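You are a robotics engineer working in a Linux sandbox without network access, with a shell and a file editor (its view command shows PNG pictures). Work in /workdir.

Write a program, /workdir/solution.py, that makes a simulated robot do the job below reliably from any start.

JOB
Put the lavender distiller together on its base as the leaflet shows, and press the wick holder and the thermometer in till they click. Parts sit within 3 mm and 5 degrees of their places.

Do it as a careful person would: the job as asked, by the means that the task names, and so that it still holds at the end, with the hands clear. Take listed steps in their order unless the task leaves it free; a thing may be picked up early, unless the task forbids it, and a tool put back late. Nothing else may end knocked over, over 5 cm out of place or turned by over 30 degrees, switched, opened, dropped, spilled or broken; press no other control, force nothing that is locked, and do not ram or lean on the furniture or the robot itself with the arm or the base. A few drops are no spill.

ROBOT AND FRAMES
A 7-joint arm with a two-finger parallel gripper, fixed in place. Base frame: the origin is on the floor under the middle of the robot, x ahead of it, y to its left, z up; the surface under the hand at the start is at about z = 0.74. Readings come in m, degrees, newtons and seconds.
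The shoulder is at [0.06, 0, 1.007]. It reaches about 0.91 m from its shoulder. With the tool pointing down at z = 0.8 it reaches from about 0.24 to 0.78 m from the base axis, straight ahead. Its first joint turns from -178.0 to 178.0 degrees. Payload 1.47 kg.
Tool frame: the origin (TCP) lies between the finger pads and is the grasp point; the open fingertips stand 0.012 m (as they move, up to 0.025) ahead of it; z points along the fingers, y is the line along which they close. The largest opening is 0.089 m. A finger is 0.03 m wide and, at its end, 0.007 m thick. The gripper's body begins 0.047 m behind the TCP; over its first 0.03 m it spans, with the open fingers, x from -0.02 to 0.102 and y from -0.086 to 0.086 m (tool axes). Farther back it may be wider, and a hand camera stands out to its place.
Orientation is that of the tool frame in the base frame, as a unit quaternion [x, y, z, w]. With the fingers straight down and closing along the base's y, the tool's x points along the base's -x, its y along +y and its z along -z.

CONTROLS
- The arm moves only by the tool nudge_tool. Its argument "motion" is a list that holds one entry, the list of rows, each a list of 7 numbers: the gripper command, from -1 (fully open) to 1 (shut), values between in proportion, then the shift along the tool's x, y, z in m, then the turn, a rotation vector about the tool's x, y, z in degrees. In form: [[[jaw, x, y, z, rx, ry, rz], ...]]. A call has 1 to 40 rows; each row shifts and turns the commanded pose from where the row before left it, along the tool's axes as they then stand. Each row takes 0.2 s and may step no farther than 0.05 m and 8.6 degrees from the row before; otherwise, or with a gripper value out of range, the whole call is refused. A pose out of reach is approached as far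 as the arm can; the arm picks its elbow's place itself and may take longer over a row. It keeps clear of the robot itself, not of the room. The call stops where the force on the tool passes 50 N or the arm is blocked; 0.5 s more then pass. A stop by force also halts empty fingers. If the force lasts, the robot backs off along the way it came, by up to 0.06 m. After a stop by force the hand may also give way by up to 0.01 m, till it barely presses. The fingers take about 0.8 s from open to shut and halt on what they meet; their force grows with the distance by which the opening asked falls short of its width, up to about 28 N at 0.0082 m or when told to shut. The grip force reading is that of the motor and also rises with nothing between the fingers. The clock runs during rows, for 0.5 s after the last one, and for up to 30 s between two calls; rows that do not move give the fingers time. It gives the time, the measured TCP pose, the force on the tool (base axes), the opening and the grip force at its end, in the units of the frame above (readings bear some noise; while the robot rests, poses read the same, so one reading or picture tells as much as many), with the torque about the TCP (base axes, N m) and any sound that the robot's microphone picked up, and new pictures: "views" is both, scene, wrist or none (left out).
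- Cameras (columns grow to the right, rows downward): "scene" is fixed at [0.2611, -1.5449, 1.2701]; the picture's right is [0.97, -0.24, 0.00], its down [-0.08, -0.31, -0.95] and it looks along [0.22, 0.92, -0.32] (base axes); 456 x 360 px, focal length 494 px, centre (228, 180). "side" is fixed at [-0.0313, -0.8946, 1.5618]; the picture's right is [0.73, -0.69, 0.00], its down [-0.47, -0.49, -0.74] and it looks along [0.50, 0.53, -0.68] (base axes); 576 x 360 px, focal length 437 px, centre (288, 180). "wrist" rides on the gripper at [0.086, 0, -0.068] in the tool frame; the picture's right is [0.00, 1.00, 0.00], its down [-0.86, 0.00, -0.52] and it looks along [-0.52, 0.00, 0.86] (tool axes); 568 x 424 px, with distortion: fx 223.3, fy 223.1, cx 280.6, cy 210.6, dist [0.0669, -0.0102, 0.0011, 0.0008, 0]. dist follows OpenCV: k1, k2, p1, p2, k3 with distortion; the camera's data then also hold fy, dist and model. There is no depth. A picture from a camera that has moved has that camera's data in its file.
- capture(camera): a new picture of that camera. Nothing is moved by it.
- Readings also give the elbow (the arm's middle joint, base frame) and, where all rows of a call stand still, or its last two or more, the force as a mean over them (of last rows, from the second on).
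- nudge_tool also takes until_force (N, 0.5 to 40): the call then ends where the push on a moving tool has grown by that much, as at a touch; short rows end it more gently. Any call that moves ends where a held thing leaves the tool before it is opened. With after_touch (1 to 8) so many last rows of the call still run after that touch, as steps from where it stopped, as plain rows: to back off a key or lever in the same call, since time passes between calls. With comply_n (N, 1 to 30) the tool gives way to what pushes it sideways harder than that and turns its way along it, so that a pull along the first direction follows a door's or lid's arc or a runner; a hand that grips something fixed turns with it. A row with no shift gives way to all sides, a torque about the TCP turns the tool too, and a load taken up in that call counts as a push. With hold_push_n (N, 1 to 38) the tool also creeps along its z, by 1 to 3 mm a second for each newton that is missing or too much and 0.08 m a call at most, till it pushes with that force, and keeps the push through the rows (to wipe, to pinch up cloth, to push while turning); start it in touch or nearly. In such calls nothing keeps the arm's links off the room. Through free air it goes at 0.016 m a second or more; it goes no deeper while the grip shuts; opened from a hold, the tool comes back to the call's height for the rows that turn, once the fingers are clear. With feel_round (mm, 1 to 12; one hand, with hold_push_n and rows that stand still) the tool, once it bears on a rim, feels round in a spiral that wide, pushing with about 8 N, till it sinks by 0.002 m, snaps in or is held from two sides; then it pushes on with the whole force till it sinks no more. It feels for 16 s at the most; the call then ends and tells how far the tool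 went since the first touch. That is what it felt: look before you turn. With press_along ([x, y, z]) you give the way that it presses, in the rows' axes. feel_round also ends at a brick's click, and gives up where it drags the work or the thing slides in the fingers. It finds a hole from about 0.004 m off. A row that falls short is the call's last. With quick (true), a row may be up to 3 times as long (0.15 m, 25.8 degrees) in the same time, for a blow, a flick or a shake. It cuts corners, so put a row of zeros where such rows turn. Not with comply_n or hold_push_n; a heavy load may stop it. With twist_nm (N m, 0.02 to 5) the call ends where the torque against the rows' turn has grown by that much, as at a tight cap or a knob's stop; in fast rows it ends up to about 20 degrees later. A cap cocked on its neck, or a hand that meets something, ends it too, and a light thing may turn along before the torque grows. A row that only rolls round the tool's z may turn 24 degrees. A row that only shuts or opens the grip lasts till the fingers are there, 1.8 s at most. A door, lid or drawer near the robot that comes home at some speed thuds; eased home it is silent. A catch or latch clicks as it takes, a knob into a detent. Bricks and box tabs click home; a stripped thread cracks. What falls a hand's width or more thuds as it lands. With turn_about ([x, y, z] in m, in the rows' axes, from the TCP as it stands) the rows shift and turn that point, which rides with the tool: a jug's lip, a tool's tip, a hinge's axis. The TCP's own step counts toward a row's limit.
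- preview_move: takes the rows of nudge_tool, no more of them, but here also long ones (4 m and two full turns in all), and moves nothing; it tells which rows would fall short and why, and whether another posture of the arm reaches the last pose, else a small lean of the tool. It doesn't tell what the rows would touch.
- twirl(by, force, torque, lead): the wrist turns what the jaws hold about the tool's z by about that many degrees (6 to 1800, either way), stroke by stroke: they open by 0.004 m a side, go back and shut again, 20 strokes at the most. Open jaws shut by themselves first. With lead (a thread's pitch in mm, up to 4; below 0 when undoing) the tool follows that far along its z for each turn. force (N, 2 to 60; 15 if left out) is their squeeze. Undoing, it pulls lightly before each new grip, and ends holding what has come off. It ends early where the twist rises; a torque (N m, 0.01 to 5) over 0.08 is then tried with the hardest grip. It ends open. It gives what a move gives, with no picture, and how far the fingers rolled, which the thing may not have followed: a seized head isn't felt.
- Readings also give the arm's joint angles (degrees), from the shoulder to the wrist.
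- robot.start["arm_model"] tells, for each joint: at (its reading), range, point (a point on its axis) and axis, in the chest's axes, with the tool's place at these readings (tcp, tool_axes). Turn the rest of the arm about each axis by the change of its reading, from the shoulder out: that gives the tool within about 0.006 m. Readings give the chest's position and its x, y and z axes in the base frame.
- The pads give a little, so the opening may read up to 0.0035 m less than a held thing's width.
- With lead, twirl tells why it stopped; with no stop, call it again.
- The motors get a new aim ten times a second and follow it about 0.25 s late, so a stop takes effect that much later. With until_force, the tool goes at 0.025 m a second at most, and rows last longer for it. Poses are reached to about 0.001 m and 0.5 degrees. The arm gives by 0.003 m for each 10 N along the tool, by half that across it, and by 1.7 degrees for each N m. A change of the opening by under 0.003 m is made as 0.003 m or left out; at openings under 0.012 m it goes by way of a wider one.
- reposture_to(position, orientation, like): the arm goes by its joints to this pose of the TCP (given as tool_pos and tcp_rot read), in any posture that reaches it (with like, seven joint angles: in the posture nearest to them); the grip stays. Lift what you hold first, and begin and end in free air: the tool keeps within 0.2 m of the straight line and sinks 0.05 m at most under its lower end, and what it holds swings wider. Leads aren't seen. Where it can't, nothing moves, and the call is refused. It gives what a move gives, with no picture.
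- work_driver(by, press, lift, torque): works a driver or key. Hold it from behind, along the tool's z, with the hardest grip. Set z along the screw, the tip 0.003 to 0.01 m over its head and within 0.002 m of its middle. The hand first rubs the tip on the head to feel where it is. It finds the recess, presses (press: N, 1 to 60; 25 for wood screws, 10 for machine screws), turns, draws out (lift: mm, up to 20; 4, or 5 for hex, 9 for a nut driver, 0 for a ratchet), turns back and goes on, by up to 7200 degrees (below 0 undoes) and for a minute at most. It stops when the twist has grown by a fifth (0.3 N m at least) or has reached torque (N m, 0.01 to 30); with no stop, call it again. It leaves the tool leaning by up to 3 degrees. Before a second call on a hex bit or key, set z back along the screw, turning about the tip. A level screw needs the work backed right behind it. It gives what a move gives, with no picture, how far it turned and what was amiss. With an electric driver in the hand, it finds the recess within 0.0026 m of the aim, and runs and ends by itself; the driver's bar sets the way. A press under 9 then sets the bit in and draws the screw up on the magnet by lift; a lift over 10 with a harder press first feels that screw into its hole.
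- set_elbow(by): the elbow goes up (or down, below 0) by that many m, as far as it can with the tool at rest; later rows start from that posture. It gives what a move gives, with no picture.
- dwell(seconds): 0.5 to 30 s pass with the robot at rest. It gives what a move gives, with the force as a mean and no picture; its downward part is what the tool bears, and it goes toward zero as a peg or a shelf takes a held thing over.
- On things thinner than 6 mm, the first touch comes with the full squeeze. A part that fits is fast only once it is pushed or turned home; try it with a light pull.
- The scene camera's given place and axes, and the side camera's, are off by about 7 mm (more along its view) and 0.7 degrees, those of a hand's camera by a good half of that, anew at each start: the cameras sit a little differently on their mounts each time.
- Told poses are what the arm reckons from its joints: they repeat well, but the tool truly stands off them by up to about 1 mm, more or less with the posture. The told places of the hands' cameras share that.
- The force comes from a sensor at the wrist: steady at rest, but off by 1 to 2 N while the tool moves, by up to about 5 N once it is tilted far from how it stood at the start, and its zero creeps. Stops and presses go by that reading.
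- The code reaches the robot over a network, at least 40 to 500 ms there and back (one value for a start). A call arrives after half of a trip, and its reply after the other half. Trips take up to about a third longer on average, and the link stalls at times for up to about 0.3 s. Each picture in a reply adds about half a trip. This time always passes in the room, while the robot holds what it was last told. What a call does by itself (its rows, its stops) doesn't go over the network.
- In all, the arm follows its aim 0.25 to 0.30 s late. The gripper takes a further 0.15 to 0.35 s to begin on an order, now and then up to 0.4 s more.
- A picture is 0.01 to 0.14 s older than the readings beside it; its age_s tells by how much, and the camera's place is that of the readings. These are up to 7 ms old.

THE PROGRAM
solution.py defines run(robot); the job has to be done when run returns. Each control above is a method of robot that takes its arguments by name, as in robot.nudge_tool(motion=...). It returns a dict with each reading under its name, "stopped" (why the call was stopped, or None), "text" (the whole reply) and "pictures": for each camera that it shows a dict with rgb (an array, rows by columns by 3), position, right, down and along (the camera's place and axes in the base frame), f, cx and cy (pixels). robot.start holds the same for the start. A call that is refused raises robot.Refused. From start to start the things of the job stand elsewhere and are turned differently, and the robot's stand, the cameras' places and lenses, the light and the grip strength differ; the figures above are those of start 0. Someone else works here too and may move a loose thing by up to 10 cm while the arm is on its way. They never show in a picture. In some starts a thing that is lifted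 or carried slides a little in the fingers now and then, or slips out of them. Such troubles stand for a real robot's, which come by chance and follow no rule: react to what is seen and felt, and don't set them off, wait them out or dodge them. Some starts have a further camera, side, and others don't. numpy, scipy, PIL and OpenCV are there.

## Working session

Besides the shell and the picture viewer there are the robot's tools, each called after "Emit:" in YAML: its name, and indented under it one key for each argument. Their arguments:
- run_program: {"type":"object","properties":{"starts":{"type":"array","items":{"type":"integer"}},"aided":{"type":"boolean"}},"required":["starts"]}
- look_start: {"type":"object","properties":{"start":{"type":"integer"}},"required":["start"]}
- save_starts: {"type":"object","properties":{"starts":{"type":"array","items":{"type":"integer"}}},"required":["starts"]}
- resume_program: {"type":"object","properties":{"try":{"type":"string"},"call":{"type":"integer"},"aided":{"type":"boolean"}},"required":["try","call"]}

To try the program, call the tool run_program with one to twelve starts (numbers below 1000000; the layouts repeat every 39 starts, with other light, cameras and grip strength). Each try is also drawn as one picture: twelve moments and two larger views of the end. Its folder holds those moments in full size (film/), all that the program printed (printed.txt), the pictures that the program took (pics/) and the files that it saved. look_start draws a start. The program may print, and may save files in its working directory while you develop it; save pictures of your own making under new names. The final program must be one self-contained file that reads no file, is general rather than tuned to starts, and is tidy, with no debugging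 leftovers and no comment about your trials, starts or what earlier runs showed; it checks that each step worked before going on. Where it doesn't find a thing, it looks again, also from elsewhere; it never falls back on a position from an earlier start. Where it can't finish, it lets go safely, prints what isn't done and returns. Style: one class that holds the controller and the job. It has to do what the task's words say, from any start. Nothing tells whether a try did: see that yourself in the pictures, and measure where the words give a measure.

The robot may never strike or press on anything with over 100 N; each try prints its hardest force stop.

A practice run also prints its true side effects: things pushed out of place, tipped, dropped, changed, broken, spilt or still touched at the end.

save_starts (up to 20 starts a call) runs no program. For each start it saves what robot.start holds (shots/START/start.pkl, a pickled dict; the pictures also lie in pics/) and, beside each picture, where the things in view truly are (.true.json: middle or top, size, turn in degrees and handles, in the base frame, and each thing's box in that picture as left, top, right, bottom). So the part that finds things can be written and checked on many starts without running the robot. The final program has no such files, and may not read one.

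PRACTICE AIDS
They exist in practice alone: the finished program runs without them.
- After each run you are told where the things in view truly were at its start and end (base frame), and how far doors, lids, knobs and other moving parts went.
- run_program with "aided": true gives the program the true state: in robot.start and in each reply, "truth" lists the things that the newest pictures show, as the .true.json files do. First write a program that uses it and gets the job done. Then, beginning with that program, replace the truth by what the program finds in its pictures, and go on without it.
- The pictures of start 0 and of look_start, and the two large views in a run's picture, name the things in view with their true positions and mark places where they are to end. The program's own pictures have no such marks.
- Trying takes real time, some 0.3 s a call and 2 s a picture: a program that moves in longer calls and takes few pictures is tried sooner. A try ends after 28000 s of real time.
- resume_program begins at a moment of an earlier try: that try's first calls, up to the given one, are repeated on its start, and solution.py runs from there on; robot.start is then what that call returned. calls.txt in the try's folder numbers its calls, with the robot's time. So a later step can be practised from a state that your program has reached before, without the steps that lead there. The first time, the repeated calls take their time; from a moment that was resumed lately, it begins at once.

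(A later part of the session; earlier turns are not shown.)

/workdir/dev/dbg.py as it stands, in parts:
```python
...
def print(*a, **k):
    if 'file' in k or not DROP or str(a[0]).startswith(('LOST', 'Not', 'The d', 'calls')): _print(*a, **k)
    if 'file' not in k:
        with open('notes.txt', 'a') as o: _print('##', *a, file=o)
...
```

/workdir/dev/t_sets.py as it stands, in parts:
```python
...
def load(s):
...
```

```bash
cd /workdir/dev; cat p5_find.py; cat t_ref.py; ls /workdir; ls /workdir/* -d | tail -50
```

```text
    # ------------------------------------------------------------ finding things

    def paint(self, name, T, view, most=np.inf):
        """Pixels that a thing covers in a view (flat indices, thinned to about most), their materials and weight."""
        camera = view.told @ self.eye
        pixels = np.flatnonzero(cover(self.lens, [apply(inv(camera) @ T, cloud(name, 0.008))], 2) & view.usable)
        weight = int(len(pixels) / most) + 1
        pixels = np.random.default_rng(0).permutation(pixels)[::weight]
        stuff = cast(SHAPES[name], T, camera[:3, 3], self.lens.rays.reshape(-1, 3)[pixels] @ camera[:3, :3].T)[1]
        return pixels[stuff > 0], stuff[stuff > 0], weight

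    def explain(self, view, name, T):
        """Takes a known thing out of a view's evidence. Bare wood and slate stay, as a ground for other things."""
        pixels, stuff, _ = self.paint(name, T, view)
        painted = np.zeros(view.usable.shape, int)
        painted.flat[pixels] = stuff
        view.telling &= ~grown(painted > MATERIALS.index('slate'), 8 if name == 'leaflet' else 2).ravel()
        for material in (MATERIALS.index('wood'), MATERIALS.index('slate')):
            pixels = grown(painted == material, 2).ravel()
            view.ground[pixels] = np.maximum(view.ground[pixels], view.belief[pixels, material])

    def sift(self, view, known, size):
        """Marks the pixels of a view that can tell of things up to a size, other than the known ones."""
        camera = view.told @ self.eye
        rays = self.lens.rays @ camera[:3, :3].T
        hits = camera[:3, 3] + rays * (TABLE - camera[2, 3]) / np.minimum(rays[..., 2:], -1e-3)
        on_table = grown(self.ground, int(size < 0.04))[cells(hits, 5)]
        view.telling, view.ground = (view.usable & on_table).ravel(), np.float32(view.belief[:, 0])
        for name, T in {**known, **view.load}.items():
            self.explain(view, name, T)
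        radius = 1.2 * size * self.lens.f[0] / (camera[2, 3] - TABLE)
        cores = clearance(view.ground.reshape(on_table.shape) > -1) > radius
        view.telling &= (clearance(cores) > radius + 3).ravel()

    def evidence(self, name, T, views):
        """How much the colours in some views speak for a thing at T: in all, and for each of its pixels."""
        total, count = 0.0, 0
        for view in views:
            if self.size_in(name, T, view) > 0:
                pixels, stuff, weight = self.paint(name, T, view, 1000)
                total += weight * (view.belief[pixels, stuff] - view.ground[pixels]) @ view.telling[pixels]
                count += weight * view.telling[pixels].sum()
        return total, total / (count + 30)

    def volume(self, views, area):
        """A grid over some cells of the table, with what the sifted views tell of each material at each point."""
        covered = np.argwhere(area)
        low, high = (covered.min(0) - 5) * 5 * CELL + CORNER, (covered.max(0) + 5) * 5 * CELL + CORNER
        ticks = [np.arange(*axis, dtype='f4') for axis in zip([*low, TABLE + 0.004], [*high, TABLE + 0.135], VOXEL)]
        points = np.stack(np.meshgrid(*ticks, indexing='ij'), -1)
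        total, weights = np.zeros((*points.shape[:3], len(MATERIALS)), 'f4'), np.full(points.shape[:3], 3, 'f4')
        for view in views:
            back, telling = np.float32(inv(view.told @ self.eye)), view.belief - view.ground[:, None]
            for k in np.array_split(np.arange(len(points)), 12):
                local = apply(back, points[k])
                pixels = np.ravel_multi_index(pixel_index(self.lens, project(self.lens, local)), view.usable.shape)
                weight = view.telling[pixels] / (np.einsum('...i,...i', local, local) + 0.02)
                total[k] += telling[pixels] * weight[..., None]
                weights[k] += weight
        total /= weights[..., None]
        feet = points[:, :, 0] - UP * 0.004
        if 'base' in self.at:
            board = SHAPES['base'][0].points[1]
            feet[(np.abs(apply(inv(self.at['base']), feet)) < board).all(2), 2] += board[2]
        i, j = np.nonzero(grown(total[:, :, :4].max((2, 3)) > 0.3, 12) & grown(area, 1)[cells(feet, 5)])
        seeds = np.ravel_multi_index((i, j, np.where(feet[i, j, 2] > TABLE + 0.008, 2, 0), 0 * i), total.shape)
        return SimpleNamespace(values=total.ravel(), strides=np.array(total.strides[:3]) // total.itemsize,
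                               seeds=seeds, feet=feet[i, j])

    @staticmethod
    def guesses(name, volume):
        """Poses of a thing at the few places where it fits a volume best, in every way in which it can rest."""
        (points, stuff), tables, places = samples(name), [], []
        for group in stances(name) if len(volume.seeds) else ():
            best, which = np.full(len(volume.seeds), -np.inf), np.zeros(len(volume.seeds), int)
            for k, T in enumerate(group):
                offsets = np.int64(np.floor(apply(T, points) / VOXEL + [0.5, 0.5, 0.01])) @ volume.strides + stuff
                rough = volume.values.take(volume.seeds[:, None] + offsets[:16], mode='clip').mean(1)
                kept = np.flatnonzero(rough > 0)
                score = volume.values.take(volume.seeds[kept, None] + offsets, mode='clip').mean(1)
                which[kept[score > best[kept]]], best[kept] = k, np.maximum(best[kept], score)
            tables.append((group, best, which))
        overall = np.max([best for _, best, _ in tables] or [[0]], 0)
        while overall.max() > 0.2 and len(places) < 4:
            places.append(norm(volume.feet - volume.feet[overall.argmax()], axis=1) < max(0.03, 0.8 * extent(name)))
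            overall[places[-1]] = 0
        for place, (group, best, which) in product(places, tables):
            k = np.where(place, best, 0).argmax()
            if place[k] and best[k] > 0:
                yield pose(volume.feet[k]) @ group[which[k]]

    def search(self, names, views, area, least_share=0.3):
        """Looks for things on some cells of the table, in rounds.

        Those that explain most of the views are accepted first, and a poor match only where no good one is left.
        """
        names, found = [name for name in names if name not in self.at], False
        if not (names and views and area.any()):
            return
        for view in views:
            self.sift(view, self.at, max(map(extent, names)))
        queue = [(self.evidence(name, T, views)[0], name, T, None) for volume in [self.volume(views, area)]
                 for name in names for T in self.guesses(name, volume)]
        while queue:
            queue.sort(key=lambda entry: entry[0])
            promised, name, T, quality = queue.pop()
            least = 0.3 if name in TINY else 1.0
            if name in self.at or self.evidence(name, T, views)[1] < (-0.5 if name == 'stand' else least / 2):
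                continue
            if quality is None:
                T = self.centred(name, T, views, np.geomspace(0.05, 0.004, 16)) if name == 'leaflet' else T
                T, quality = self.settle(name, T, views, 4)
                T, quality = self.loosened(name, T, quality, views) if name == 'stand' else (T, quality)
            total, each = self.evidence(name, T, views)
            trust = min(quality + 0.25, 1) if quality > 0.4 else quality / 100
            merit = total * trust * (1 if T[2, 2] > 0.9 else 0.85)
            doubts = sum(norm((T - other)[:2, 3]) < 0.02 for other in self.doubted[name])
            self.note('guess', name, T, total, each, quality, merit)
            if each < least or quality < max(least_share, 0.4 * found, 0.45 * (doubts > 1)):
                continue
            if merit < 0.999 * promised:
                queue.append((merit, name, T, quality))
            else:
                self.at[name], found = T, True
                self.note('found', name, T, total, each, quality, merit)
                for view in views:
                    self.explain(view, name, T)
        if found:
            self.search(names, views, area, least_share)

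    def centred(self, name, T, views, strides):
        """Moves a pose over the table, stride by stride, to where the colours speak most for it."""
        for stride in strides:
            moved = [shifted(T, polar(stride, a)) for a in range(0, 360, 60)]
            moved += [swung(T, T[:3, 3], 0, side * UP * stride / extent(name)) for side in (-1, 1) if name in FIXTURES]
            T = max([T, *moved], key=lambda other: self.evidence(name, other, views)[0])
        return T

    def identify(self, name, views):
        """Settles how a part rests, by trying every way. Tells whether it is there at all."""
        T, bulk, fits = self.at[name], cloud(name).mean(0), []
        for view, other in product(views, set(STEPS) & set(self.at) - {name}):
            self.explain(view, other, self.at[other])
        foot = pose([*apply(T, bulk)[:2], apply(T, cloud(name))[:, 2].min()]) @ turn('z', heading(T[:3, 2]))
        others = [foot @ turn('z', a) @ shifted(rest, apply(rest, bulk) * [-1, -1, 0])
                  for rest in rests(name) if name not in SYMMETRY
                  for a in range(0, 360, 360 if abs(rest[2, 2]) > 0.99 else 24 if name in SMALL else 180)]
        rolled = [T @ turn('z', a) for a in (-30, -15, 15, 30) if name == 'stand' and abs(T[2, 2]) < 0.9]
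        for start in [T, *rolled, *[self.centred(name, other, views, (0.006, 0.003)) for other in others]]:
            fitted, quality = self.settle(name, start, views, 3)
            likely = (start is T) + (name in TINY and abs(fitted[2, 2]) < 0.2)
            fits.append((quality + 0.1 * self.evidence(name, fitted, views)[1] + 0.04 * likely, fitted, quality))
        self.note('identify', name, fits)
        self.at[name] = self.loosened(name, *max(fits, key=lambda f: f[0])[1:], views)[0]
        return self.refine(name, views, 1.5)

    def sweep(self, distance, offset):
        """Views of the whole table, from two rings around the robot."""
        views, margin = [], clearance(self.ground)
        for radius, lean, bearings in ((0.42, 12, range(-120, 91, 30)), (0.70, 35, range(100, -141, -30))):
            for bearing in bearings:
                point, beyond = [polar(r, bearing - offset, TABLE) + self.pivots[0] * [1, 1, 0]
                                 for r in (radius, max(radius, 0.55))]
                if margin[cells(beyond, 5)] < 6 or not self.ground.any():
                    views += self.views_of(point, [(distance, 0, lean), (distance, 0, lean + 12)], 1)
        return views

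    def skirt(self):
        """Close views along the table's edge, from outside if possible. From within, the floor hides small things."""
        views, chosen, inside = [], [], clearance(~self.ground)
        rim = (np.argwhere((inside > 0) & (inside < 1.5)) + 0.5) * 5 * CELL + CORNER
        for point in sorted(np.insert(rim, 2, TABLE, axis=1), key=heading):
            if norm(point[:2]) < 0.85 and all(norm(point - other) > 0.16 for other in chosen):
                chosen.append(point)
                outward = heading(point - self.pivots[0])
                bearings = sorted(range(-120, 121, 30),
                                  key=lambda bearing: inside[cells(point + polar(0.09, outward + bearing), 5)])
                views += self.views_of(point, product([0.24], bearings, (0, -15, 15, 30)), 1)
        return views

    def circle(self, point, distance):
        """Three views of a point: one from above and one from either side."""
        views = []
        for bearings, leans in (((0, 30, -30), (25, 35, 45, 10)), ((70, 40, 100), (-5, 10, 45, -25)),
                                ((-70, -40, -100), (-5, 10, 45, -25))):
            views += self.views_of(point, [(distance, bearing, lean) for lean in leans for bearing in bearings], 1)
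        return views

    def search_all(self, views, area, least_share=0.3):
        for names in (FIXTURES, [name for name in STEPS if name not in SMALL], STEPS):
            self.search([name for name in names if name != self.load], views, area, least_share)

    def survey(self):
        """Finds the table and all that stands on it, and calibrates the camera."""
        views = []
        for distance, offset in ((0.48, 0), (0.52, 15)):
            if 'base' not in self.at:
                views += self.sweep(distance, offset)
                self.ground = table_top([view.picture for view in views])
                self.search(FIXTURES, views, self.ground, 0.15)
        if 'base' not in self.at:
            raise Lost('the base is nowhere to be seen')
        self.align(views)
        self.search_all(views, self.ground)
        self.calibrate(views)
        if not all(name in self.at for name in STEPS):
            self.search_all(views + self.skirt(), self.ground, 0.2)
        self.examined = {name for name, T in self.at.items() if T[2, 2] > 0.9 and name not in (*TINY, 'funnel')}

    def lose(self, name, point):
        self.at.pop(name, None)
        self.examined.discard(name)
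        self.missed[name] = np.array([*point[:2], TABLE])

    def doubt(self, name, reason):
        """Drops a sighting that may be false. One at the same spot has to be clearer from then on."""
        self.doubted[name].append(self.at[name])
        self.lose(name, self.at[name][:3, 3])
        raise Trouble(f'the {name} {reason}')

    def watch(self, view):
        """Checks in a view that the loose things around still stand where they did."""
        for name, T in list(self.at.items()):
            if name not in self.done and self.size_in(name, T, view) > 2.2 and self.evidence(name, T, [view])[1] < -1.2:
                self.note('gone', name, self.evidence(name, T, [view])[1])
                self.lose(name, T[:3, 3])
        if self.missed:
            raise Trouble(f'the {" and the ".join(self.missed)} moved')

    def find(self, wanted):
        """Looks for things near where they were missed; for the wanted one and the base, all over the table."""
        self.update_maps()
        self.rise()
        self.set_fingers(OPEN)
        base_moved = 'base' not in self.at
        while self.missed:
            name, point = self.missed.popitem()
            if name not in self.at:
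                around = np.zeros_like(self.ground)
                around[cells(point, 5)] = True
                views = self.circle(point, 0.45 if name == 'base' else 0.3)
                self.search_all(views, self.ground & (clearance(around) < 25), 0.28)
                if name == wanted and name not in self.at and not base_moved:
                    self.search_place(name, point)
                self.update_maps()
        tours = partial(self.sweep, 0.44, 15), self.skirt, partial(self.sweep, 0.36, 0)
        for name, tour in product(('base', wanted), tours):
            if name not in self.at:
                self.search_all(tour(), self.ground, 0.2)
                self.update_maps()
        if 'base' not in self.at:
            raise Lost('the base is nowhere to be seen')
        if base_moved:
            self.refine('base', self.circle(apply(self.at['base'], middle('base')), 0.36), 2)
            self.at.update({name: self.at['base'] @ T for name, T in self.done.items()})
        if wanted not in self.at:
            raise Lost(f'the {wanted} is nowhere to be seen')

    def seating(self, name, T, views):
        """How a part that should sit at T does sit, there or caught on a rim above, and how well that fits."""
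        rims = STEPS[name].rims
        fits = [self.loosened(name, *self.settle(name, raised(T, height), views, 4), views)
                for height in (0, rims[0] / 2, *rims)]
        self.note('seating', name, [('%.2f' % q, (S - T)[:3, 3] * 1e3, round(angle(S[:3, 2], UP))) for S, q in fits])
        return max(fits, key=lambda f: f[1] + 0.1 * (f is fits[0]))

    def search_place(self, name, point):
        """Looks whether a part that was missed at a point is at its own place."""
        goal = self.goal(name)
        if norm(goal[:2, 3] - point[:2]) < 0.2:
            views = self.circle(apply(goal, middle(name)), 0.24)
            T, quality = self.seating(name, goal, views)
            if quality > 0.45 and self.evidence(name, T, views)[1] > 0.3:
                self.at[name] = T
                self.examined.add(name)
import pickle,glob,sys,numpy as np
np.set_printoptions(precision=0,suppress=True,linewidth=200)
for d in sorted(glob.glob('../runs/02[2-9]_*')+glob.glob('../runs/03*')):
    try:
        if 'refused' not in open(d+'/notes.txt').read(): continue
        st,log=pickle.load(open(d+'/log.pkl','rb'))
    except FileNotFoundError: continue
    s=dict(st); n=0
    for name,kw,r in log:
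        if isinstance(r,str):
            print(d[8:],n,name,r[:60],'\n    from',np.array(s['joint angles']),np.array(s['tool_pos'])*1e3,'w',s['gripper_width'],'\n    to  ',np.array(kw.get('like',[])),np.array(kw.get('position',[]))*1e3)
        else: s.update(r); n+=1
__pycache__
dev
pics
runs
shots
solution.py
start0
/workdir/__pycache__
/workdir/dev
/workdir/pics
/workdir/runs
/workdir/shots
/workdir/solution.py
/workdir/start0
```

```bash
cd /workdir/dev; python3 t_ref.py; ls ../runs | tail -22; cat ../runs/027_*13/notes.txt 2>/dev/null | tail -40 | cut -c1-220
```

```text
022_start40 178 reposture_to it found no way there; nothing moved 
    from [  62.    0.    9.  134.   38.   16. -109.] [235. 512. 941.] w 0.0177 
    to   [ 81.   2.   0. 137.  77. -15. -62.] [276. 486. 948.]
026_start129 475 reposture_to it found no way there; nothing moved 
    from [ 26.  12.   0. 105.  29.  28.  -7.] [ 640.  316. 1044.] w 0.0096 
    to   [ 49.  12.   0. 110.  74.  -2. -70.] [ 554.  451. 1059.]
027_start13 244 reposture_to it found no way there; nothing moved 
    from [  4.  10.   0. 106. -51.   9.  85.] [ 741.   82. 1112.] w 0.0067 
    to   [  33.   -7.    0.  127. -101.  -23.   87.] [ 396.  413. 1070.]
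027_start13 288 reposture_to it found no way there; nothing moved 
    from [ -1.   6.   4. 123. -29.   5.  59.] [ 681.   58. 1020.] w 0.0067 
    to   [ 31. -14.   0. 153. -64. -27.  44.] [ 358.  366. 1010.]
027_start13 333 reposture_to it found no way there; nothing moved 
    from [  4.   8.   1. 126. -10.   4.  43.] [671.  70. 977.] w 0.0067 
    to   [ 36.  -7.   0. 160. -37. -35.  18.] [358. 366. 960.]
027_start13 556 reposture_to it found no way there; nothing moved 
    from [ -5.  10.   2. 112.  48.  39. -20.] [665.  47. 993.] w 0.0555 
    to   [ -9.  -3.   0. 132.  80. -18. -67.] [ 561. -227. 1028.]
027_start38 122 reposture_to it found no way there; nothing moved 
    from [ 67.  10.  -1. 127.  26.   7.  51.] [322. 537. 933.] w 0.0177 
    to   [ 38.   6.   0. 134.   2. -13.  -1.] [541. 365. 986.]
025_start155
026_start10
026_start11
026_start118
026_start129
026_start13
026_start139
026_start141
026_start5
026_start74
026_start9
027_start118
027_start129
027_start13
027_start139
027_start24
027_start26
027_start35
027_start38
027_start60
027_start7
028_start13
554 load column moved [0.  0.  0.3] q 0.61 alt [-0.   0.1  0.3] [-0.   0.5 -0. ] q 0.60  vs truth [-0.6 -0.1 -0. ] tilt 89.7/90.0
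## the arm was stopped: reposture_to was refused: it found no way there; nothing moved
558 load column moved [-0.1  0.   0. ] q 0.61 alt [-0.1  0.  -0. ] [-0.   0.1 -0. ] q 0.60  vs truth [0.  0.3 0.5] tilt 90.0/90.0
560 sink column [0.2 0.3 0.2] [0.6, 0.6, 2.0] [-0.16, -0.2, 0.06]
565 refine column moved [-2.8 -3.9 -1.5] [-0.3 -0.7  3.3] q 0.39 e 2.5 vs truth [-0.6  2.4 -0.2]
573 identify column 1.07 tilt 90 off 89; 0.74 tilt 92 off 90; 0.28 tilt 0 off 89;
573 refine column moved [-0.  -0.1 -0.1] [-0.  -0.  -0.1] q 0.73 e 3.0 vs truth [ 0.  -0.3 -0.6]
573 plan column True cost 0.7 lean 34 [ 4. 25.  0. 96. 15. 91. 23.]
576 refine column moved [-0.6 -0.   0.4] [-0.2 -0.4  0.1] q 0.71 e 2.9 vs truth [-0.5 -0.3  0. ]
578 refine column moved [0.1 0.1 0.4] [0.1 0.3 0. ] q 0.68 e 2.5 vs truth [-0.4 -0.2  0.3]
580 width column 54.8 of 56.0
582 load column moved [-0.2  0.2  0. ] q 0.60 alt [-0.3  0.2  0. ] [-0.1  0.2 -0.1] q 0.60  vs truth [-0.6  0.2  0.3] tilt 89.8/90.0
## there is no free way for the arm
584 load column moved [-0.1  0.   0.1] q 0.61 alt [-0.1  0.   0. ] [-0.   0.1 -0. ] q 0.61  vs truth [-0.8  0.2  0.3] tilt 89.8/90.0
586 sink column [0.2 0.3 0.2] [0.1, 1.0, 2.4] [-0.22, -0.19, 0.1]
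591 refine column moved [ 0.4 -0.   0.2] [0. 0. 0.] q 0.71 e 2.8 vs truth [0.2 0.1 0.5]
599 identify column 1.08 tilt 90 off 89; 0.74 tilt 92 off 90; 0.30 tilt 0 off 90;
599 refine column moved [ 0.   0.1 -0.2] [-0. -0. -0.] q 0.73 e 3.0 vs truth [ 0.3  0.1 -0.4]
599 plan column True cost 0.7 lean 34 [ 4. 25.  0. 95. 15. 91. 23.]
602 refine column moved [-0.2 -0.1  0.3] [-0.1 -0.3  0.2] q 0.73 e 2.9 vs truth [0.1 0.1 0.1]
604 refine column moved [0.2 0.  0.6] [ 0.1  0.3 -0. ] q 0.69 e 2.7 vs truth [0.3 0.1 0.5]
606 width column 54.8 of 56.0
608 load column moved [ 0.1 -0.1  0.5] q 0.59 alt [ 0.1 -0.1  0.5] [0.1 0.5 0.1] q 0.58  vs truth [-0.4 -0.4  0.6] tilt 90.1/90.0
## there is no free way for the arm
610 load column moved [-0.1  0.   0.1] q 0.59 alt [-0.1  0.   0.1] [0.  0.1 0. ] q 0.59  vs truth [-0.1 -0.1  0.7] tilt 90.0/90.0
612 sink column [ 0.   0.4 -0.1] [0.7, 1.0, 2.1] [-0.21, -0.18, 0.11]
617 refine column moved [ 0.2 -0.2  0.1] [-0.  -0.1  0. ] q 0.71 e 2.7 vs truth [-0.5  0.2  0.6]
625 identify column 1.06 tilt 90 off 89; 0.72 tilt 92 off 90; 0.29 tilt 0 off 89;
625 refine column moved [ 0.   0.1 -0.2] [-0. -0. -0.] q 0.72 e 3.0 vs truth [-0.1 -0.2 -0.3]
625 plan column True cost 0.7 lean 34 [ 4. 25.  0. 95. 15. 91. 23.]
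628 refine column moved [-0.3  0.5  0.3] [-0.1 -0.3 -0.1] q 0.73 e 2.9 vs truth [-0.4  0.3  0.3]
630 refine column moved [-0.1 -0.3  0.5] [0.2 0.4 0.2] q 0.69 e 2.6 vs truth [-0.5  0.1  0.4]
632 width column 54.8 of 56.0
634 load column moved [-0.1  0.2  0.4] q 0.61 alt [-0.1  0.2  0.4] [-0.1  0.5 -0.2] q 0.60  vs truth [-0.  -0.5  0.2] tilt 89.8/90.0
## DBG ABORT there is no free way for the arm
636 load column moved [-0.1  0.   0.1] q 0.61 alt [-0.1  0.1  0.1] [-0.   0.1 -0. ] q 0.60  vs truth [-0.1 -0.1  0. ] tilt 90.1/90.0
638 sink column [0.  0.4 0.1] [-0.2, 0.4, 2.0] [-0.13, -0.16, 0.05]
643 refine column moved [ 0.6 -0.2  0.1] [-0.  -0.1 -0.1] q 0.72 e 2.8 vs truth [0.1 0.3 0.6]
## Not done: column, worm, basket, lid, helmet, swan neck, thermometer
## calls 644 pics 198 real 1552 cpu 123 sim 1424.0 eye [ 3.7 -0.1  3.1] [-0.1  0.  -0.3]
```

```bash
cd /workdir/dev; cat p2_job.py; cat dbg.py
```

```text
# ---------------------------------------------------------------- the job (mm, in the base's frame)

def step(x, z, rims, *guides, click=None):
    """A part's place, the heights above it at which the part may catch on a rim, and the openings that guide it.

    A guide is another part, a point of that part, and the point of this part that belongs over it.
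    """
    return SimpleNamespace(place=pose(np.array([x, 0, z]) * MM), rims=np.multiply(rims, MM), click=click,
                           guides=[(on, np.multiply(at, MM), np.multiply(own, MM)) for on, at, own in guides])


def onto(name, x=0, z=0):
    return name, (x, 0, z), (0, 0, 0)


def snap_fit(pushes, face, gap):
    """The pushes (N) that a part takes while held, and the face and the gap for the fingertips to press it by."""
    return SimpleNamespace(pushes=pushes, face=face * MM, gap=gap * MM)


STEPS = {
    'burner': step(-75, 16, [5], onto('base', x=-75)),
    'flask': step(75, 16, [5], onto('base', x=75)),
    'wick holder': step(-75, 37, [8.5], onto('burner', z=29), click=snap_fit((), 17.6, 10)),
    'funnel': step(75, 60, [11], onto('flask', z=56)),
    'pot': step(-75, 66, [6], onto('base', x=-75)),
    'stand': step(75, 16, [12], onto('base', x=75)),
    'sieve': step(-75, 138.7, [12], onto('pot', z=85)),
    'bucket': step(75, 112, [5], onto('stand', z=102)),
    'column': step(-75, 142, [9], onto('pot', z=85)),
    'worm': step(75, 99, [18], onto('bucket', z=8)),
    'basket': step(-75, 166, [12, 50], onto('column', z=72)),
    'lid': step(75, 184.3, [5.5, 30], onto('worm', z=115)),
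    'helmet': step(-75, 205.2, [9], onto('column', z=72)),
    'swan neck': step(0, 200.2, [14], ('helmet', (0, 0, 70), (-75, 0, 0)), ('worm', (0, 0, 115), (75, 0, 0))),
    'thermometer': step(25.5, 280.5, [10], onto('swan neck', x=25.5, z=90), click=snap_fit((18, 26), 51.5, 0)),
}
FIXTURES = ('leaflet', 'base', 'rack', 'cradle')
SMALL = ('flask', 'funnel', 'sieve', 'wick holder', 'thermometer')
TINY = ('wick holder',)
IN_HOLDER = {'thermometer': 10 * MM, 'swan neck': 6 * MM}
SYMMETRY = {'stand': 3, 'swan neck': 1, 'base': 1, 'rack': 2, 'cradle': 1, 'leaflet': 1}
BY_WALL = ('stand', 'bucket')
TOP_HEAVY = ('worm', 'funnel', 'thermometer', 'swan neck')
TOPPLING = {'funnel': 95, 'sieve': 50, 'lid': 77}
TAKING, SNUG, LEAVING = 0.014, 0.007, 0.006
STRIDES = np.array([40, 40, 45, 45, 60, 60, 100])
FEELING = [polar(r * MM, 360 * k / n + 10 * r) for r, n in ((0, 1), (1.2, 6), (2.4, 9), (3.8, 12)) for k in range(n)]
SPINS = np.array([turn('z', a) for a in range(0, 360, 15)])


@lru_cache(None)
def stances(name):
    """The poses in which a thing may be found around the origin, in groups that differ by a turn of under 180."""
    ways, groups = [grounded(name, np.eye(4))] if name in FIXTURES else rests(name), []
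    on_rack = [raised(ways[1], SHAPES['rack'][0].points[1, 2])] if name == 'thermometer' else []
    leaning = [grounded(name, turn('y', tilt) @ turn('z', roll))
               for tilt, roll in product((32, 58, 88, 100, 118, 142), range(0, 120, 30)) if name == 'stand']
    for T in (raised(ways[0], IN_HOLDER.get(name, 0)), *ways[1:], *on_rack, *leaning):
        span = 360 / SYMMETRY.get(name, 360) if abs(T[2, 2]) > 0.99 else 360
        turns = np.arange(0, span, min(np.degrees(0.008 / extent(name)), 20))
        groups += np.array_split(np.array([turn('z', a) @ T for a in turns]), 1 + (span > 180))
    return groups


def zone(width, low, high, frame=np.eye(4), pitches=(-90, *range(-72, 73, 8), 90), cost=0.0, rolls=False, extra=()):
    """A stretch of a part that the fingers may take: its width, and its ends along the z of its frame.

    A style of holding it is the tool's pitch, and how far aside and how deep the stretch lies between the pads.
    """
    anchor = max((low + high) / 2, high - 9)
    frame = frame @ pose(UP * anchor * MM)
    return SimpleNamespace(width=width * MM, line=(np.arange(low, high, 0.5) - anchor) * MM, cost=cost, firm=True,
                           styles=[*product(pitches, (0, -4, 4, -7, 7, -10, 10), (2.5, 4, 6, 9, 12, 18)), *extra],
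                           frames=frame @ SPINS if rolls else SPINS @ frame)


def belly(width, low, high):
    """Grips from any side on a wide stretch of a part, for when it has fallen over."""
    return SimpleNamespace(width=width * MM, line=spaced(low - high, high - low, 1) / 2 * MM, cost=2.5, firm=True,
                           styles=list(product(range(-180, 180, 15), (0, -8, 8), (4, 11))),
                           frames=SPINS @ pose(UP * (low + high) / 2 * MM))


def underside(width, low, high):
    """Grips on a stretch from below, for when the part lies upside down."""
    return zone(width, -high, -low, turn('x', 180), cost=2.5)


def leg(radius, low, high):
    """Grips on any of three legs. The part swings in such a grip, so it can only be laid down from there."""
    stretch = belly(6, low, high)
    stretch.firm = False
    stretch.frames = np.array([turn('z', a) @ pose(polar(radius, 0, (low + high) / 2) * MM) @ spin
                               for a in (90, 210, 330) for spin in SPINS[::3]])
    return stretch


def faces(inner, outer, low, high):
    """Grips on a ring by its two faces, between its three legs."""
    stretch = zone(high - low, inner, outer, pose(UP * (low + high) / 2 * MM) @ turn('x', 90), [0], cost=3)
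    stretch.styles = [style for style in stretch.styles if style[1] == 0]
    stretch.frames = np.array([turn('z', a + b) @ stretch.frames[0]
                               for a in (0, 120, 240) for b in np.linspace(-27, 27, 8)])
    return stretch


def wall(inner, outer, low, high):
    """Grips across the rim of a hollow part. The inner finger bears with both its edges, evenly about the axis."""
    for side, pitch, under in product((-1, 1), range(-40, 41, 8), (6, 12, 18)):
        cos, sin, _ = polar(1, abs(pitch))
        front, back = -max(under - (high - low), 0) * sin / cos, -(under * sin + 30) / cos
        width = outer - np.sqrt(inner ** 2 - ((front - back) / 2) ** 2)
        ahead, below = (front + back) / 2 + 15 * cos, min((high - low) / 2, 9) - under - 15 * sin
        style = pitch, -np.sign(pitch) * (ahead * cos - below * sin), -(ahead * sin + below * cos)
        if under + 30 * sin < 34 * cos:
            yield zone(width, low, high, pose((0, side * (outer - width / 2) * MM, 0)), (), extra=[style])


def slantwise(name, slant):
    """A grip right across a lying part, with the fingers closing at a slant to its section."""
    frame = turn('x', slant) @ turn('y', 90)
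    points = apply(inv(frame), cloud(name))
    a, b = [points[np.abs(points[:, 1] - end(points[:, 1])) < 0.0002].mean(0) for end in (np.min, np.max)]
    stretch = zone((b - a)[1] / MM, -3, 3, frame @ pose((a + b) / 2 * [1, 1, 0]), range(-24, 25, 12), cost=2)
    stretch.styles = [style for style in stretch.styles if abs(style[1]) < 8]
    return stretch


ZONES = {
    'burner': [zone(18, 21, 29), belly(43.2, 0, 16)],
    'flask': [zone(18, 43, 56), belly(35.6, 0, 30)],
    'wick holder': [zone(18, 8.3, 17.6, extra=[(68, -2.3, 2.2), (-22, -7.5, 3.8)]), belly(18, 8.3, 17.6),
                    *[slantwise('wick holder', slant) for slant in (-68, -48, -27, 27, 48, 68, 90)]],
    'funnel': [zone(34, 24, 31.2), belly(34, 24, 31.2), underside(8.2, 0, 11)],
    'pot': [zone(55.2, 70, 85), belly(55.2, 70, 85)],
    'stand': [*wall(35.1, 47.6, 92, 102), faces(35.8, 47.6, 92, 102), leg(42.8, 45, 85)],
    'sieve': [zone(12, 3, 21), belly(47.6, -1, 3.3)],
    'bucket': [*wall(39, 41.9, 30, 77.6), zone(77.6, 20, 34.5, pose(UP * 38.8 * MM) @ turn('x', 90), [0], cost=3),
               belly(84.4, 10, 26)],
    'column': [zone(56, 56, 72), belly(55.2, 6, 14)],
    'worm': [zone(20.6, 98, 115), zone(54.2, 32, 62, pitches=[-90, -70, 70, 90])],
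    'basket': [zone(12, 39, 56), belly(36.6, 0, 30)],
    'lid': [zone(32, 9, 21.7), belly(85.8, 5, 9.3)],
    'helmet': [zone(20.8, 53, 69.7), belly(76, 24, 31)],
    'swan neck': [zone(9.6, -14, 9, pose((-5 * MM, 0, 86.7 * MM)) @ turn('y', -64), range(-144, 145, 8), rolls=True)],
    'thermometer': [zone(12.4, 22, 51.5)],
}


@lru_cache(None)
def grasps(name):
    """All ways to hold a part. Each has the tool's pose in the part's frame for every spin about the axis."""
    found = []
    for stretch in ZONES[name]:
        fingers = finger_boxes(stretch.width + 0.003, stretch.width + 0.012)
        for pitch, aside, deep in np.multiply(stretch.styles, (1, MM, MM)):
            x, z = aside + stretch.line * np.sin(np.radians(pitch)), deep + stretch.line * np.cos(np.radians(pitch))
            z = z[(np.abs(x) < 0.014) & (z > 0.0007)]
            tools = stretch.frames @ turn('y', -pitch) @ DOWN @ pose((-aside, 0, deep - tip(stretch.width)))
            if len(z) >= 8 and box_gap(fingers[[0, 1, 3, 4]], apply(inv(tools[0]), cloud(name))) > 0.0009:
                cost = stretch.cost + 16 / min(len(z), 32) + (aside / 0.012) ** 2 + 0.005 / z.max()
                found.append(SimpleNamespace(cost=cost, tools=tools, width=stretch.width, depth=z.max(),
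                                             firm=stretch.firm))
    return found


def lean_cost(name, tools, opening, slack=0):
    """The cost of the tools' lean. The fingers should close about level, except on the swan neck's tube."""
    lean, slope = np.degrees(np.arccos(np.clip(-tools[:, 2, 2], -1, 1))), np.abs(tools[:, 2, 1])
    lowest = tools[:, 2, 3] + tools[:, 2, 2] * tip(opening) - np.abs(tools[:, 2, :2]) @ [0.015, opening / 2 + 0.007]
    steepest, price = {'wick holder': (0.14, 1), 'swan neck': (1, 1)}.get(name, (0.55, 12))
    fit = (slope <= steepest + 0.08 * slack) & (lean < 75 + 8 * slack) & (lowest > TABLE - 0.003 - 0.002 * slack)
    return np.where(fit, (lean / 30) ** 2 + price * slope ** 2, np.inf)


def gate(name, T, tool, opening):
    """The pose from which the hand slides in to a grip along its fingers, where the part bars the way from above."""
    fingers, points = finger_boxes(opening, opening), apply(T, cloud(name))
    least = min(box_gap(fingers, apply(inv(tool), points)) - 0.001, 0.002)
    for back in np.arange(0, 0.07, 0.015):
        entry = tool @ pose(UP * -back)
        if all(box_gap(fingers, apply(inv(raised(entry, h)), points)) > least for h in np.arange(0, 0.1, 0.005)):
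            return entry @ pose(UP * -0.01 * (back > 0))
    return entry


# ---------------------------------------------------------------- heights above the floor, seen from above

CELL, CORNER, CELLS = 0.002, np.array([-0.4, -1.15]), np.array([760, 1150])
VOXEL = np.array([0.004, 0.004, 0.008])


def cells(points, size=1):
    index = np.clip(((points[..., :2] - CORNER) / (CELL * size)).astype(int), 0, CELLS // size - 1)
    return index[..., 0], index[..., 1]


def disc(radius):
    return cv2.getStructuringElement(cv2.MORPH_ELLIPSE, (2 * radius + 1,) * 2)


def height_maps(points, lowest=TABLE):
    """The tops of the points, widened by what fingers, hand and arm each have to keep from them."""
    top = np.full(CELLS, lowest, np.float32)
    np.maximum.at(top, cells(points), points[:, 2])
    near = cv2.dilate(top, disc(7))
    return SimpleNamespace(tight=cv2.dilate(top, np.ones((3, 3))), near=near,
                           loose=np.maximum(cv2.dilate(near, disc(6)), TABLE + HEADROOM),
                           arm=cv2.dilate(near, np.ones((41, 41))))


def depth_in(heights, poses, points):
    """For each pose: how far each of the points lies under the heights."""
    world = np.swapaxes(poses[:, :3, :3] @ points.T + poses[:, :3, 3:], 1, 2)
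    return heights[cells(world)] - world[..., 2]


def table_top(pictures):
    """The cells, five times as coarse, that the green table covers within the arm's reach."""
    points = np.stack([*np.meshgrid(*map(np.arange, CELLS // 5), indexing='ij'), np.zeros(CELLS // 5)], -1)
    points, votes = (points + 0.5) * 5 * CELL * [1, 1, 0] + [*CORNER, TABLE], 0
    for picture in pictures:
        lens, vote = make_lens(picture), np.where(greenish(tints(picture['rgb'])), 3, -2)
        vote[[0, -1]] = vote[:, [0, -1]] = 0
        votes = votes + vote[pixel_index(lens, project(lens, apply(inv(camera_pose(picture)), points)))]
    green = cv2.morphologyEx(np.uint8((votes > 0) & (norm(points[..., :2], axis=2) < 1.2)), cv2.MORPH_OPEN, disc(1))
    patches, top = cv2.findContours(green, cv2.RETR_EXTERNAL, cv2.CHAIN_APPROX_SIMPLE)[0], np.zeros_like(green)
    if patches:
        cv2.fillConvexPoly(top, cv2.convexHull(max(patches, key=cv2.contourArea)), 1)
    return top > 0


class Trouble(Exception):
    """A step did not work out, and may be tried again."""


class Lost(Exception):
    """The job cannot go on."""


# ======================= development wrapper =======================
import pickle, time, os, traceback
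np.set_printoptions(precision=1, suppress=True, linewidth=200)
DROP = {}; SALT = 0
class Tap:
    def __init__(s, robot):
        s.r = robot; s.start = robot.start; s.Refused = robot.Refused; s.n = 0; s.log = []; s.truth = {}; s.pics = 0; s.notes = []
        s.see(robot.start)
    def see(s, r):
        for t in r.get('truth') or []: s.truth[t['name']] = t
    def __getattr__(s, name):
        def f(**kw):
            t = time.time()
            try: r = getattr(s.r, name)(**kw)
            except s.Refused as e:
                s.log.append((name, kw, str(e))); raise
            s.n += 1; s.see(r); s.pics += 'views' in kw
            s.log.append(('capture' if 'views' in kw else name, kw, r))
            with open('trace.txt', 'a') as o:
                o.write('%d %s t=%.1f real=%.1f p=%s w=%s F=%s q=%s %s %s\n' % (s.n, name, r.get('time', 0), time.time() - t, r.get('tool_pos'), r.get('gripper_width'), r.get('ft_force'), r.get('joint angles'), kw.get('until_force', ''), (r.get('stopped') or '')[:90] + ' ' + str(r.get('heard', ''))))
            return r
        return f
def diff(A, B):
    return (B - A)[:3, 3] * 1e3, Rotation.from_matrix(B[:3, :3] @ A[:3, :3].T).as_rotvec(degrees=True)
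_print = print
def print(*a, **k):
    if 'file' in k or not DROP or str(a[0]).startswith(('LOST', 'Not', 'The d', 'calls')): _print(*a, **k)
    if 'file' not in k:
        with open('notes.txt', 'a') as o: _print('##', *a, file=o)
class Dev(Distiller):
    drops = ()
    def note(s, what, name, *a):
        s.robot.notes.append((s.robot.n, what, name, a if what in ('load', 'placed') else None, dict(s.at) if what in ('load','plan','placed') else None))
        tr = true_poses(s.robot.truth.values()).get(name); out = [s.robot.n, what, name]
        if what == 'refine':
            out += ['moved', *diff(a[0], a[1]), 'q %.2f e %.1f' % (a[2], a[3])]
            if tr is not None: out += ['vs truth', (apply(a[1], middle(name)) - apply(tr, middle(name))) * 1e3]
        elif what == 'load':
            out += ['moved', diff(a[0], a[1])[0], 'q %.2f' % a[2], 'alt', *diff(a[0], a[3]), 'q %.2f' % a[4], 'SLID' if a[4] > a[2] + (.03 if name in ('stand','bucket','swan neck') else .12) else '']
            if tr is not None: out += ['vs truth', (apply(s.tool @ a[1], middle(name)) - apply(tr, middle(name))) * 1e3 @ s.tool[:3, :3], 'tilt %.1f/%.1f' % (angle((s.tool @ a[1])[:3, 2], UP), angle(tr[:3, 2], UP))]
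        elif what == 'inspect': out += ['e %.1f q %.2f' % (a[0], a[1][1]), (a[1][0] - s.at[name])[:3, 3] * 1e3, a[2]]
        elif what == 'place': out += ['q %.2f e %.1f' % a[1:3], *diff(a[3], a[0])]
        elif what == 'swung': out += [*diff(a[0], a[1]), 'q %.2f -> %.2f' % a[2:4]]
        elif what == 'width': out += ['%.1f of %.1f' % (a[0] * 1e3, a[1] * 1e3)]
        elif what == 'sink': out += [a[0] * 1e3, a[1], a[2]]
        elif what == 'press': out += [a[0], a[1] * 1e3, a[2], 'z %.4f' % a[3], a[4], 'true z', [t['foot_top_z'] for t in s.robot.truth.values() if t['name'] in ('wick holder', 'thermometer')]]
        elif what == 'guess' or what == 'found' and s.robot.n < 30: return
        elif what == 'found':
            out += ['%.0f e %.1f q %.2f' % a[1:4]]
            out += ['at', a[0][:2, 3] * 1e3, 'tilt %d' % angle(a[0][:3, 2], UP)]
            if tr is not None: out += ['vs truth', (apply(a[0], middle(name)) - apply(tr, middle(name))) * 1e3, 'tilt %d' % angle(tr[:3, 2], UP)]
        elif what == 'identify':
            f = sorted(a[0], key=lambda f: -f[0]); other = [g for g in f if angle(g[1][:3, 2], f[0][1][:3, 2]) > 20][:2]
            out += ['%.2f tilt %d off %d;' % (g[0], angle(g[1][:3, 2], UP), angle(g[1][:3, 2], tr[:3, 2]) if tr is not None else -1) for g in f[:1] + other]
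        elif what == 'placed':
            out += ['free', (apply(a[1], middle(name)) - apply(a[0], middle(name))) * 1e3, 'tilt %.1f q %.2f' % (angle(a[1][:3, 2], UP), a[2])]
            if tr is not None: out += ['true', (inv(s.at['base']) @ tr)[:3, 3] * 1e3, 'tilt', angle(tr[:3, 2], UP).round(), 'seen', (inv(s.at['base']) @ s.at[name])[:3, 3] * 1e3]
        elif what == 'plan':
            m = a[0]; out += [m.final, 'cost %.1f lean %d' % (m.grasp.cost, angle(m.perch[:3, 2], -UP)), m.posture.round()]
        else: out += list(a)
        with open('notes.txt', 'a') as o: print(*out, file=o)
    tries = None; count = None; table_mode = False; picked = False
    def advance(s, name):
        if s.tries is None:
            s.tries = dict.fromkeys(STEPS, 0); s.rng = np.random.default_rng(int(abs(s.robot.start['tool_pos'][0]) * 1e4) + SALT)
            s.drops = {n for n in STEPS if s.rng.random() < DROP.get(n, DROP.get('*', 0))}
        try: Distiller.advance(s, name)
        except Trouble as e:
            s.tries[name] += 1
            if s.tries[name] > 5: raise Lost('DBG ABORT ' + str(e))
            raise
        if s.robot.n > 1800: raise Lost('DBG ABORT calls')
    def assemble(s):
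        try: Distiller.assemble(s)
        except Lost as e:
            if not DROP or 'calls' in str(e): raise
            print('LOST', e, '-> table mode'); s.table_mode = True
            for name in s.left()[1:]:
                s.picked = False
                for k in range(8):
                    try:
                        if not s.picked: s.advance(name)
                    except Trouble as t: print(t)
                    except Lost as t: print('LOST', t); break
        except Trouble: raise
        except Exception: traceback.print_exc(); raise
    def install(s, name):
        if not s.table_mode: return Distiller.install(s, name)
        if name in s.drops: s.fall()
        s.picked = True; print('table ok', name); s.set_down(s.origin[None])
    def lower(s, target, entry):
        if s.load in s.drops: s.fall()
        return Distiller.lower(s, target, entry)
    def call(s, control, **kw):
        ok = Distiller.call(s, control, **kw)
        if s.load and s.load in s.drops and control == 'reposture_to':
            s.aim = pose(kw['position'], Rotation.from_quat(kw['orientation']).as_matrix())
            if s.rng.random() < .5: s.fall(s.rng.choice([.02, .035]))
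        elif s.load and s.load in s.drops and 'views' in kw and s.rng.random() < .15: s.fall()
        return ok
    def fall(s, speed=0):
        name = s.load; s.drops.discard(name)
        d = polar(-speed, heading(s.aim[:3, 3]) + s.rng.choice([-70, 70])); loc = d @ s.aim[:3, :3]
        jaw = 1 - 2 * min(s.grasp.width + .02, OPEN) / OPEN
        h = apply(s.tool @ s.held, cloud(name))[:, 2].min() - TABLE
        s.robot.nudge_tool(motion=[[[jaw, *map(float, loc), 0, 0, 0]] * 3 + [[jaw, 0, 0, 0, 0, 0, 0]] * 4 + [[1, 0, 0, 0, 0, 0, 0]] * 7]); s.aim = shifted(s.aim, 3 * d)
        print('DROP', name, 'n', s.robot.n, 'h %.0f' % (h * 1e3), 'speed', speed, 'at', s.aim[:2, 3] * 1e3, 'base dist %.0f' % (norm((s.aim - s.at['base'])[:2, 3]) * 1e3))
        Distiller.call(s, 'dwell', seconds=.5)
        print('DROP FAILED', name)
def run(robot):
    tap = Tap(robot); D = Dev(tap); t = time.time()
    try: D.run()
    except Exception: traceback.print_exc()
    print('calls', tap.n, 'pics', tap.pics, 'real %.0f' % (time.time() - t), 'cpu %.0f' % time.process_time(), 'sim', D.state['time'], 'eye', *diff(np.eye(4), D.eye))
    pickle.dump((robot.start, tap.log), open('log.pkl', 'wb')); pickle.dump(([n for n in tap.notes if n[4] is not None], D.eye, D.ground), open('notes.pkl', 'wb'))
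```

```bash
cd /workdir/dev; cat > t_ref3.py <<'E'
import pickle,glob,sys,numpy as np
np.set_printoptions(precision=0,suppress=True,linewidth=200)
for d in sorted(glob.glob('../runs/02[2-7]_*')):
    try: st,log=pickle.load(open(d+'/log.pkl','rb'))
    except FileNotFoundError: continue
    s=dict(st); n=0
    for name,kw,r in log:
        if name=='reposture_to' and s['grasp_force']>5:
            a=np.array(s['joint angles']); b=np.array(kw['like'])
            if a[5]*b[5]<0 or min(a[5],b[5])<0: print(d[8:],n,'REF' if isinstance(r,str) else 'ok ',a,b,'' if isinstance(r,str) else np.array(r['joint angles']),s['gripper_width'])
        if not isinstance(r,str): s.update(r); n+=1
    del log
E
timeout 500 python3 t_ref3.py
```

```text
022_start40 178 REF [  62.    0.    9.  134.   38.   16. -109.] [ 81.   2.   0. 137.  77. -15. -62.]  0.0177
022_start40 198 ok  [ 61.   2.   8. 135.  17.  19. -89.] [ 76.   7.   0. 145.  35. -20. -22.] [ 75.   7.   0. 145.  33. -20. -20.] 0.0177
023_start26 533 ok  [ 60.  18.   1. 134.  18. -24. -11.] [ 60.  18.   0. 133.  17. -23. -10.] [ 60.  18.   0. 133.  19. -24. -12.] 0.0739
023_start26 551 ok  [ 60.  18.  -0. 134.  12. -23.  -7.] [ 59.  17.   0. 134.  11. -23.  -6.] [ 59.  18.   0. 134.  11. -23.  -6.] 0.0739
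023_start26 569 ok  [ 55.  18.   1. 135.   1. -26.  -1.] [ 56.  18.   0. 134.   1. -25.  -0.] [ 55.  18.   1. 135.   1. -26.  -1.] 0.0737
026_start11 192 ok  [ 26.  16.   0. 121.  32.  12.  21.] [ 33.  21.   0. 124.  43. -17. -31.] [ 36.  21.  -3. 124.  41. -16. -28.] 0.0336
026_start118 392 ok  [ 47.  17.  -1. 103. -18.   5.  18.] [ 43.  21.   0. 105. -39.  -1.  38.] [ 44.  21.  -1. 105. -39.  -1.  38.] 0.0208
026_start129 475 REF [ 26.  12.   0. 105.  29.  28.  -7.] [ 49.  12.   0. 110.  74.  -2. -70.]  0.0096
026_start9 152 ok  [ 83.   3.   7. 136.  -2.   1.   2.] [ 90.  10.   0. 137.  -0.  -7.   0.] [ 89.  10.  -0. 137.  -9.  -8.   8.] 0.0179
027_start13 244 REF [  4.  10.   0. 106. -51.   9.  85.] [  33.   -7.    0.  127. -101.  -23.   87.]  0.0067
027_start13 288 REF [ -1.   6.   4. 123. -29.   5.  59.] [ 31. -14.   0. 153. -64. -27.  44.]  0.0067
027_start13 333 REF [  4.   8.   1. 126. -10.   4.  43.] [ 36.  -7.   0. 160. -37. -35.  18.]  0.0067
027_start13 556 REF [ -5.  10.   2. 112.  48.  39. -20.] [ -9.  -3.   0. 132.  80. -18. -67.]  0.0555
027_start38 122 REF [ 67.  10.  -1. 127.  26.   7.  51.] [ 38.   6.   0. 134.   2. -13.  -1.]  0.0177
```

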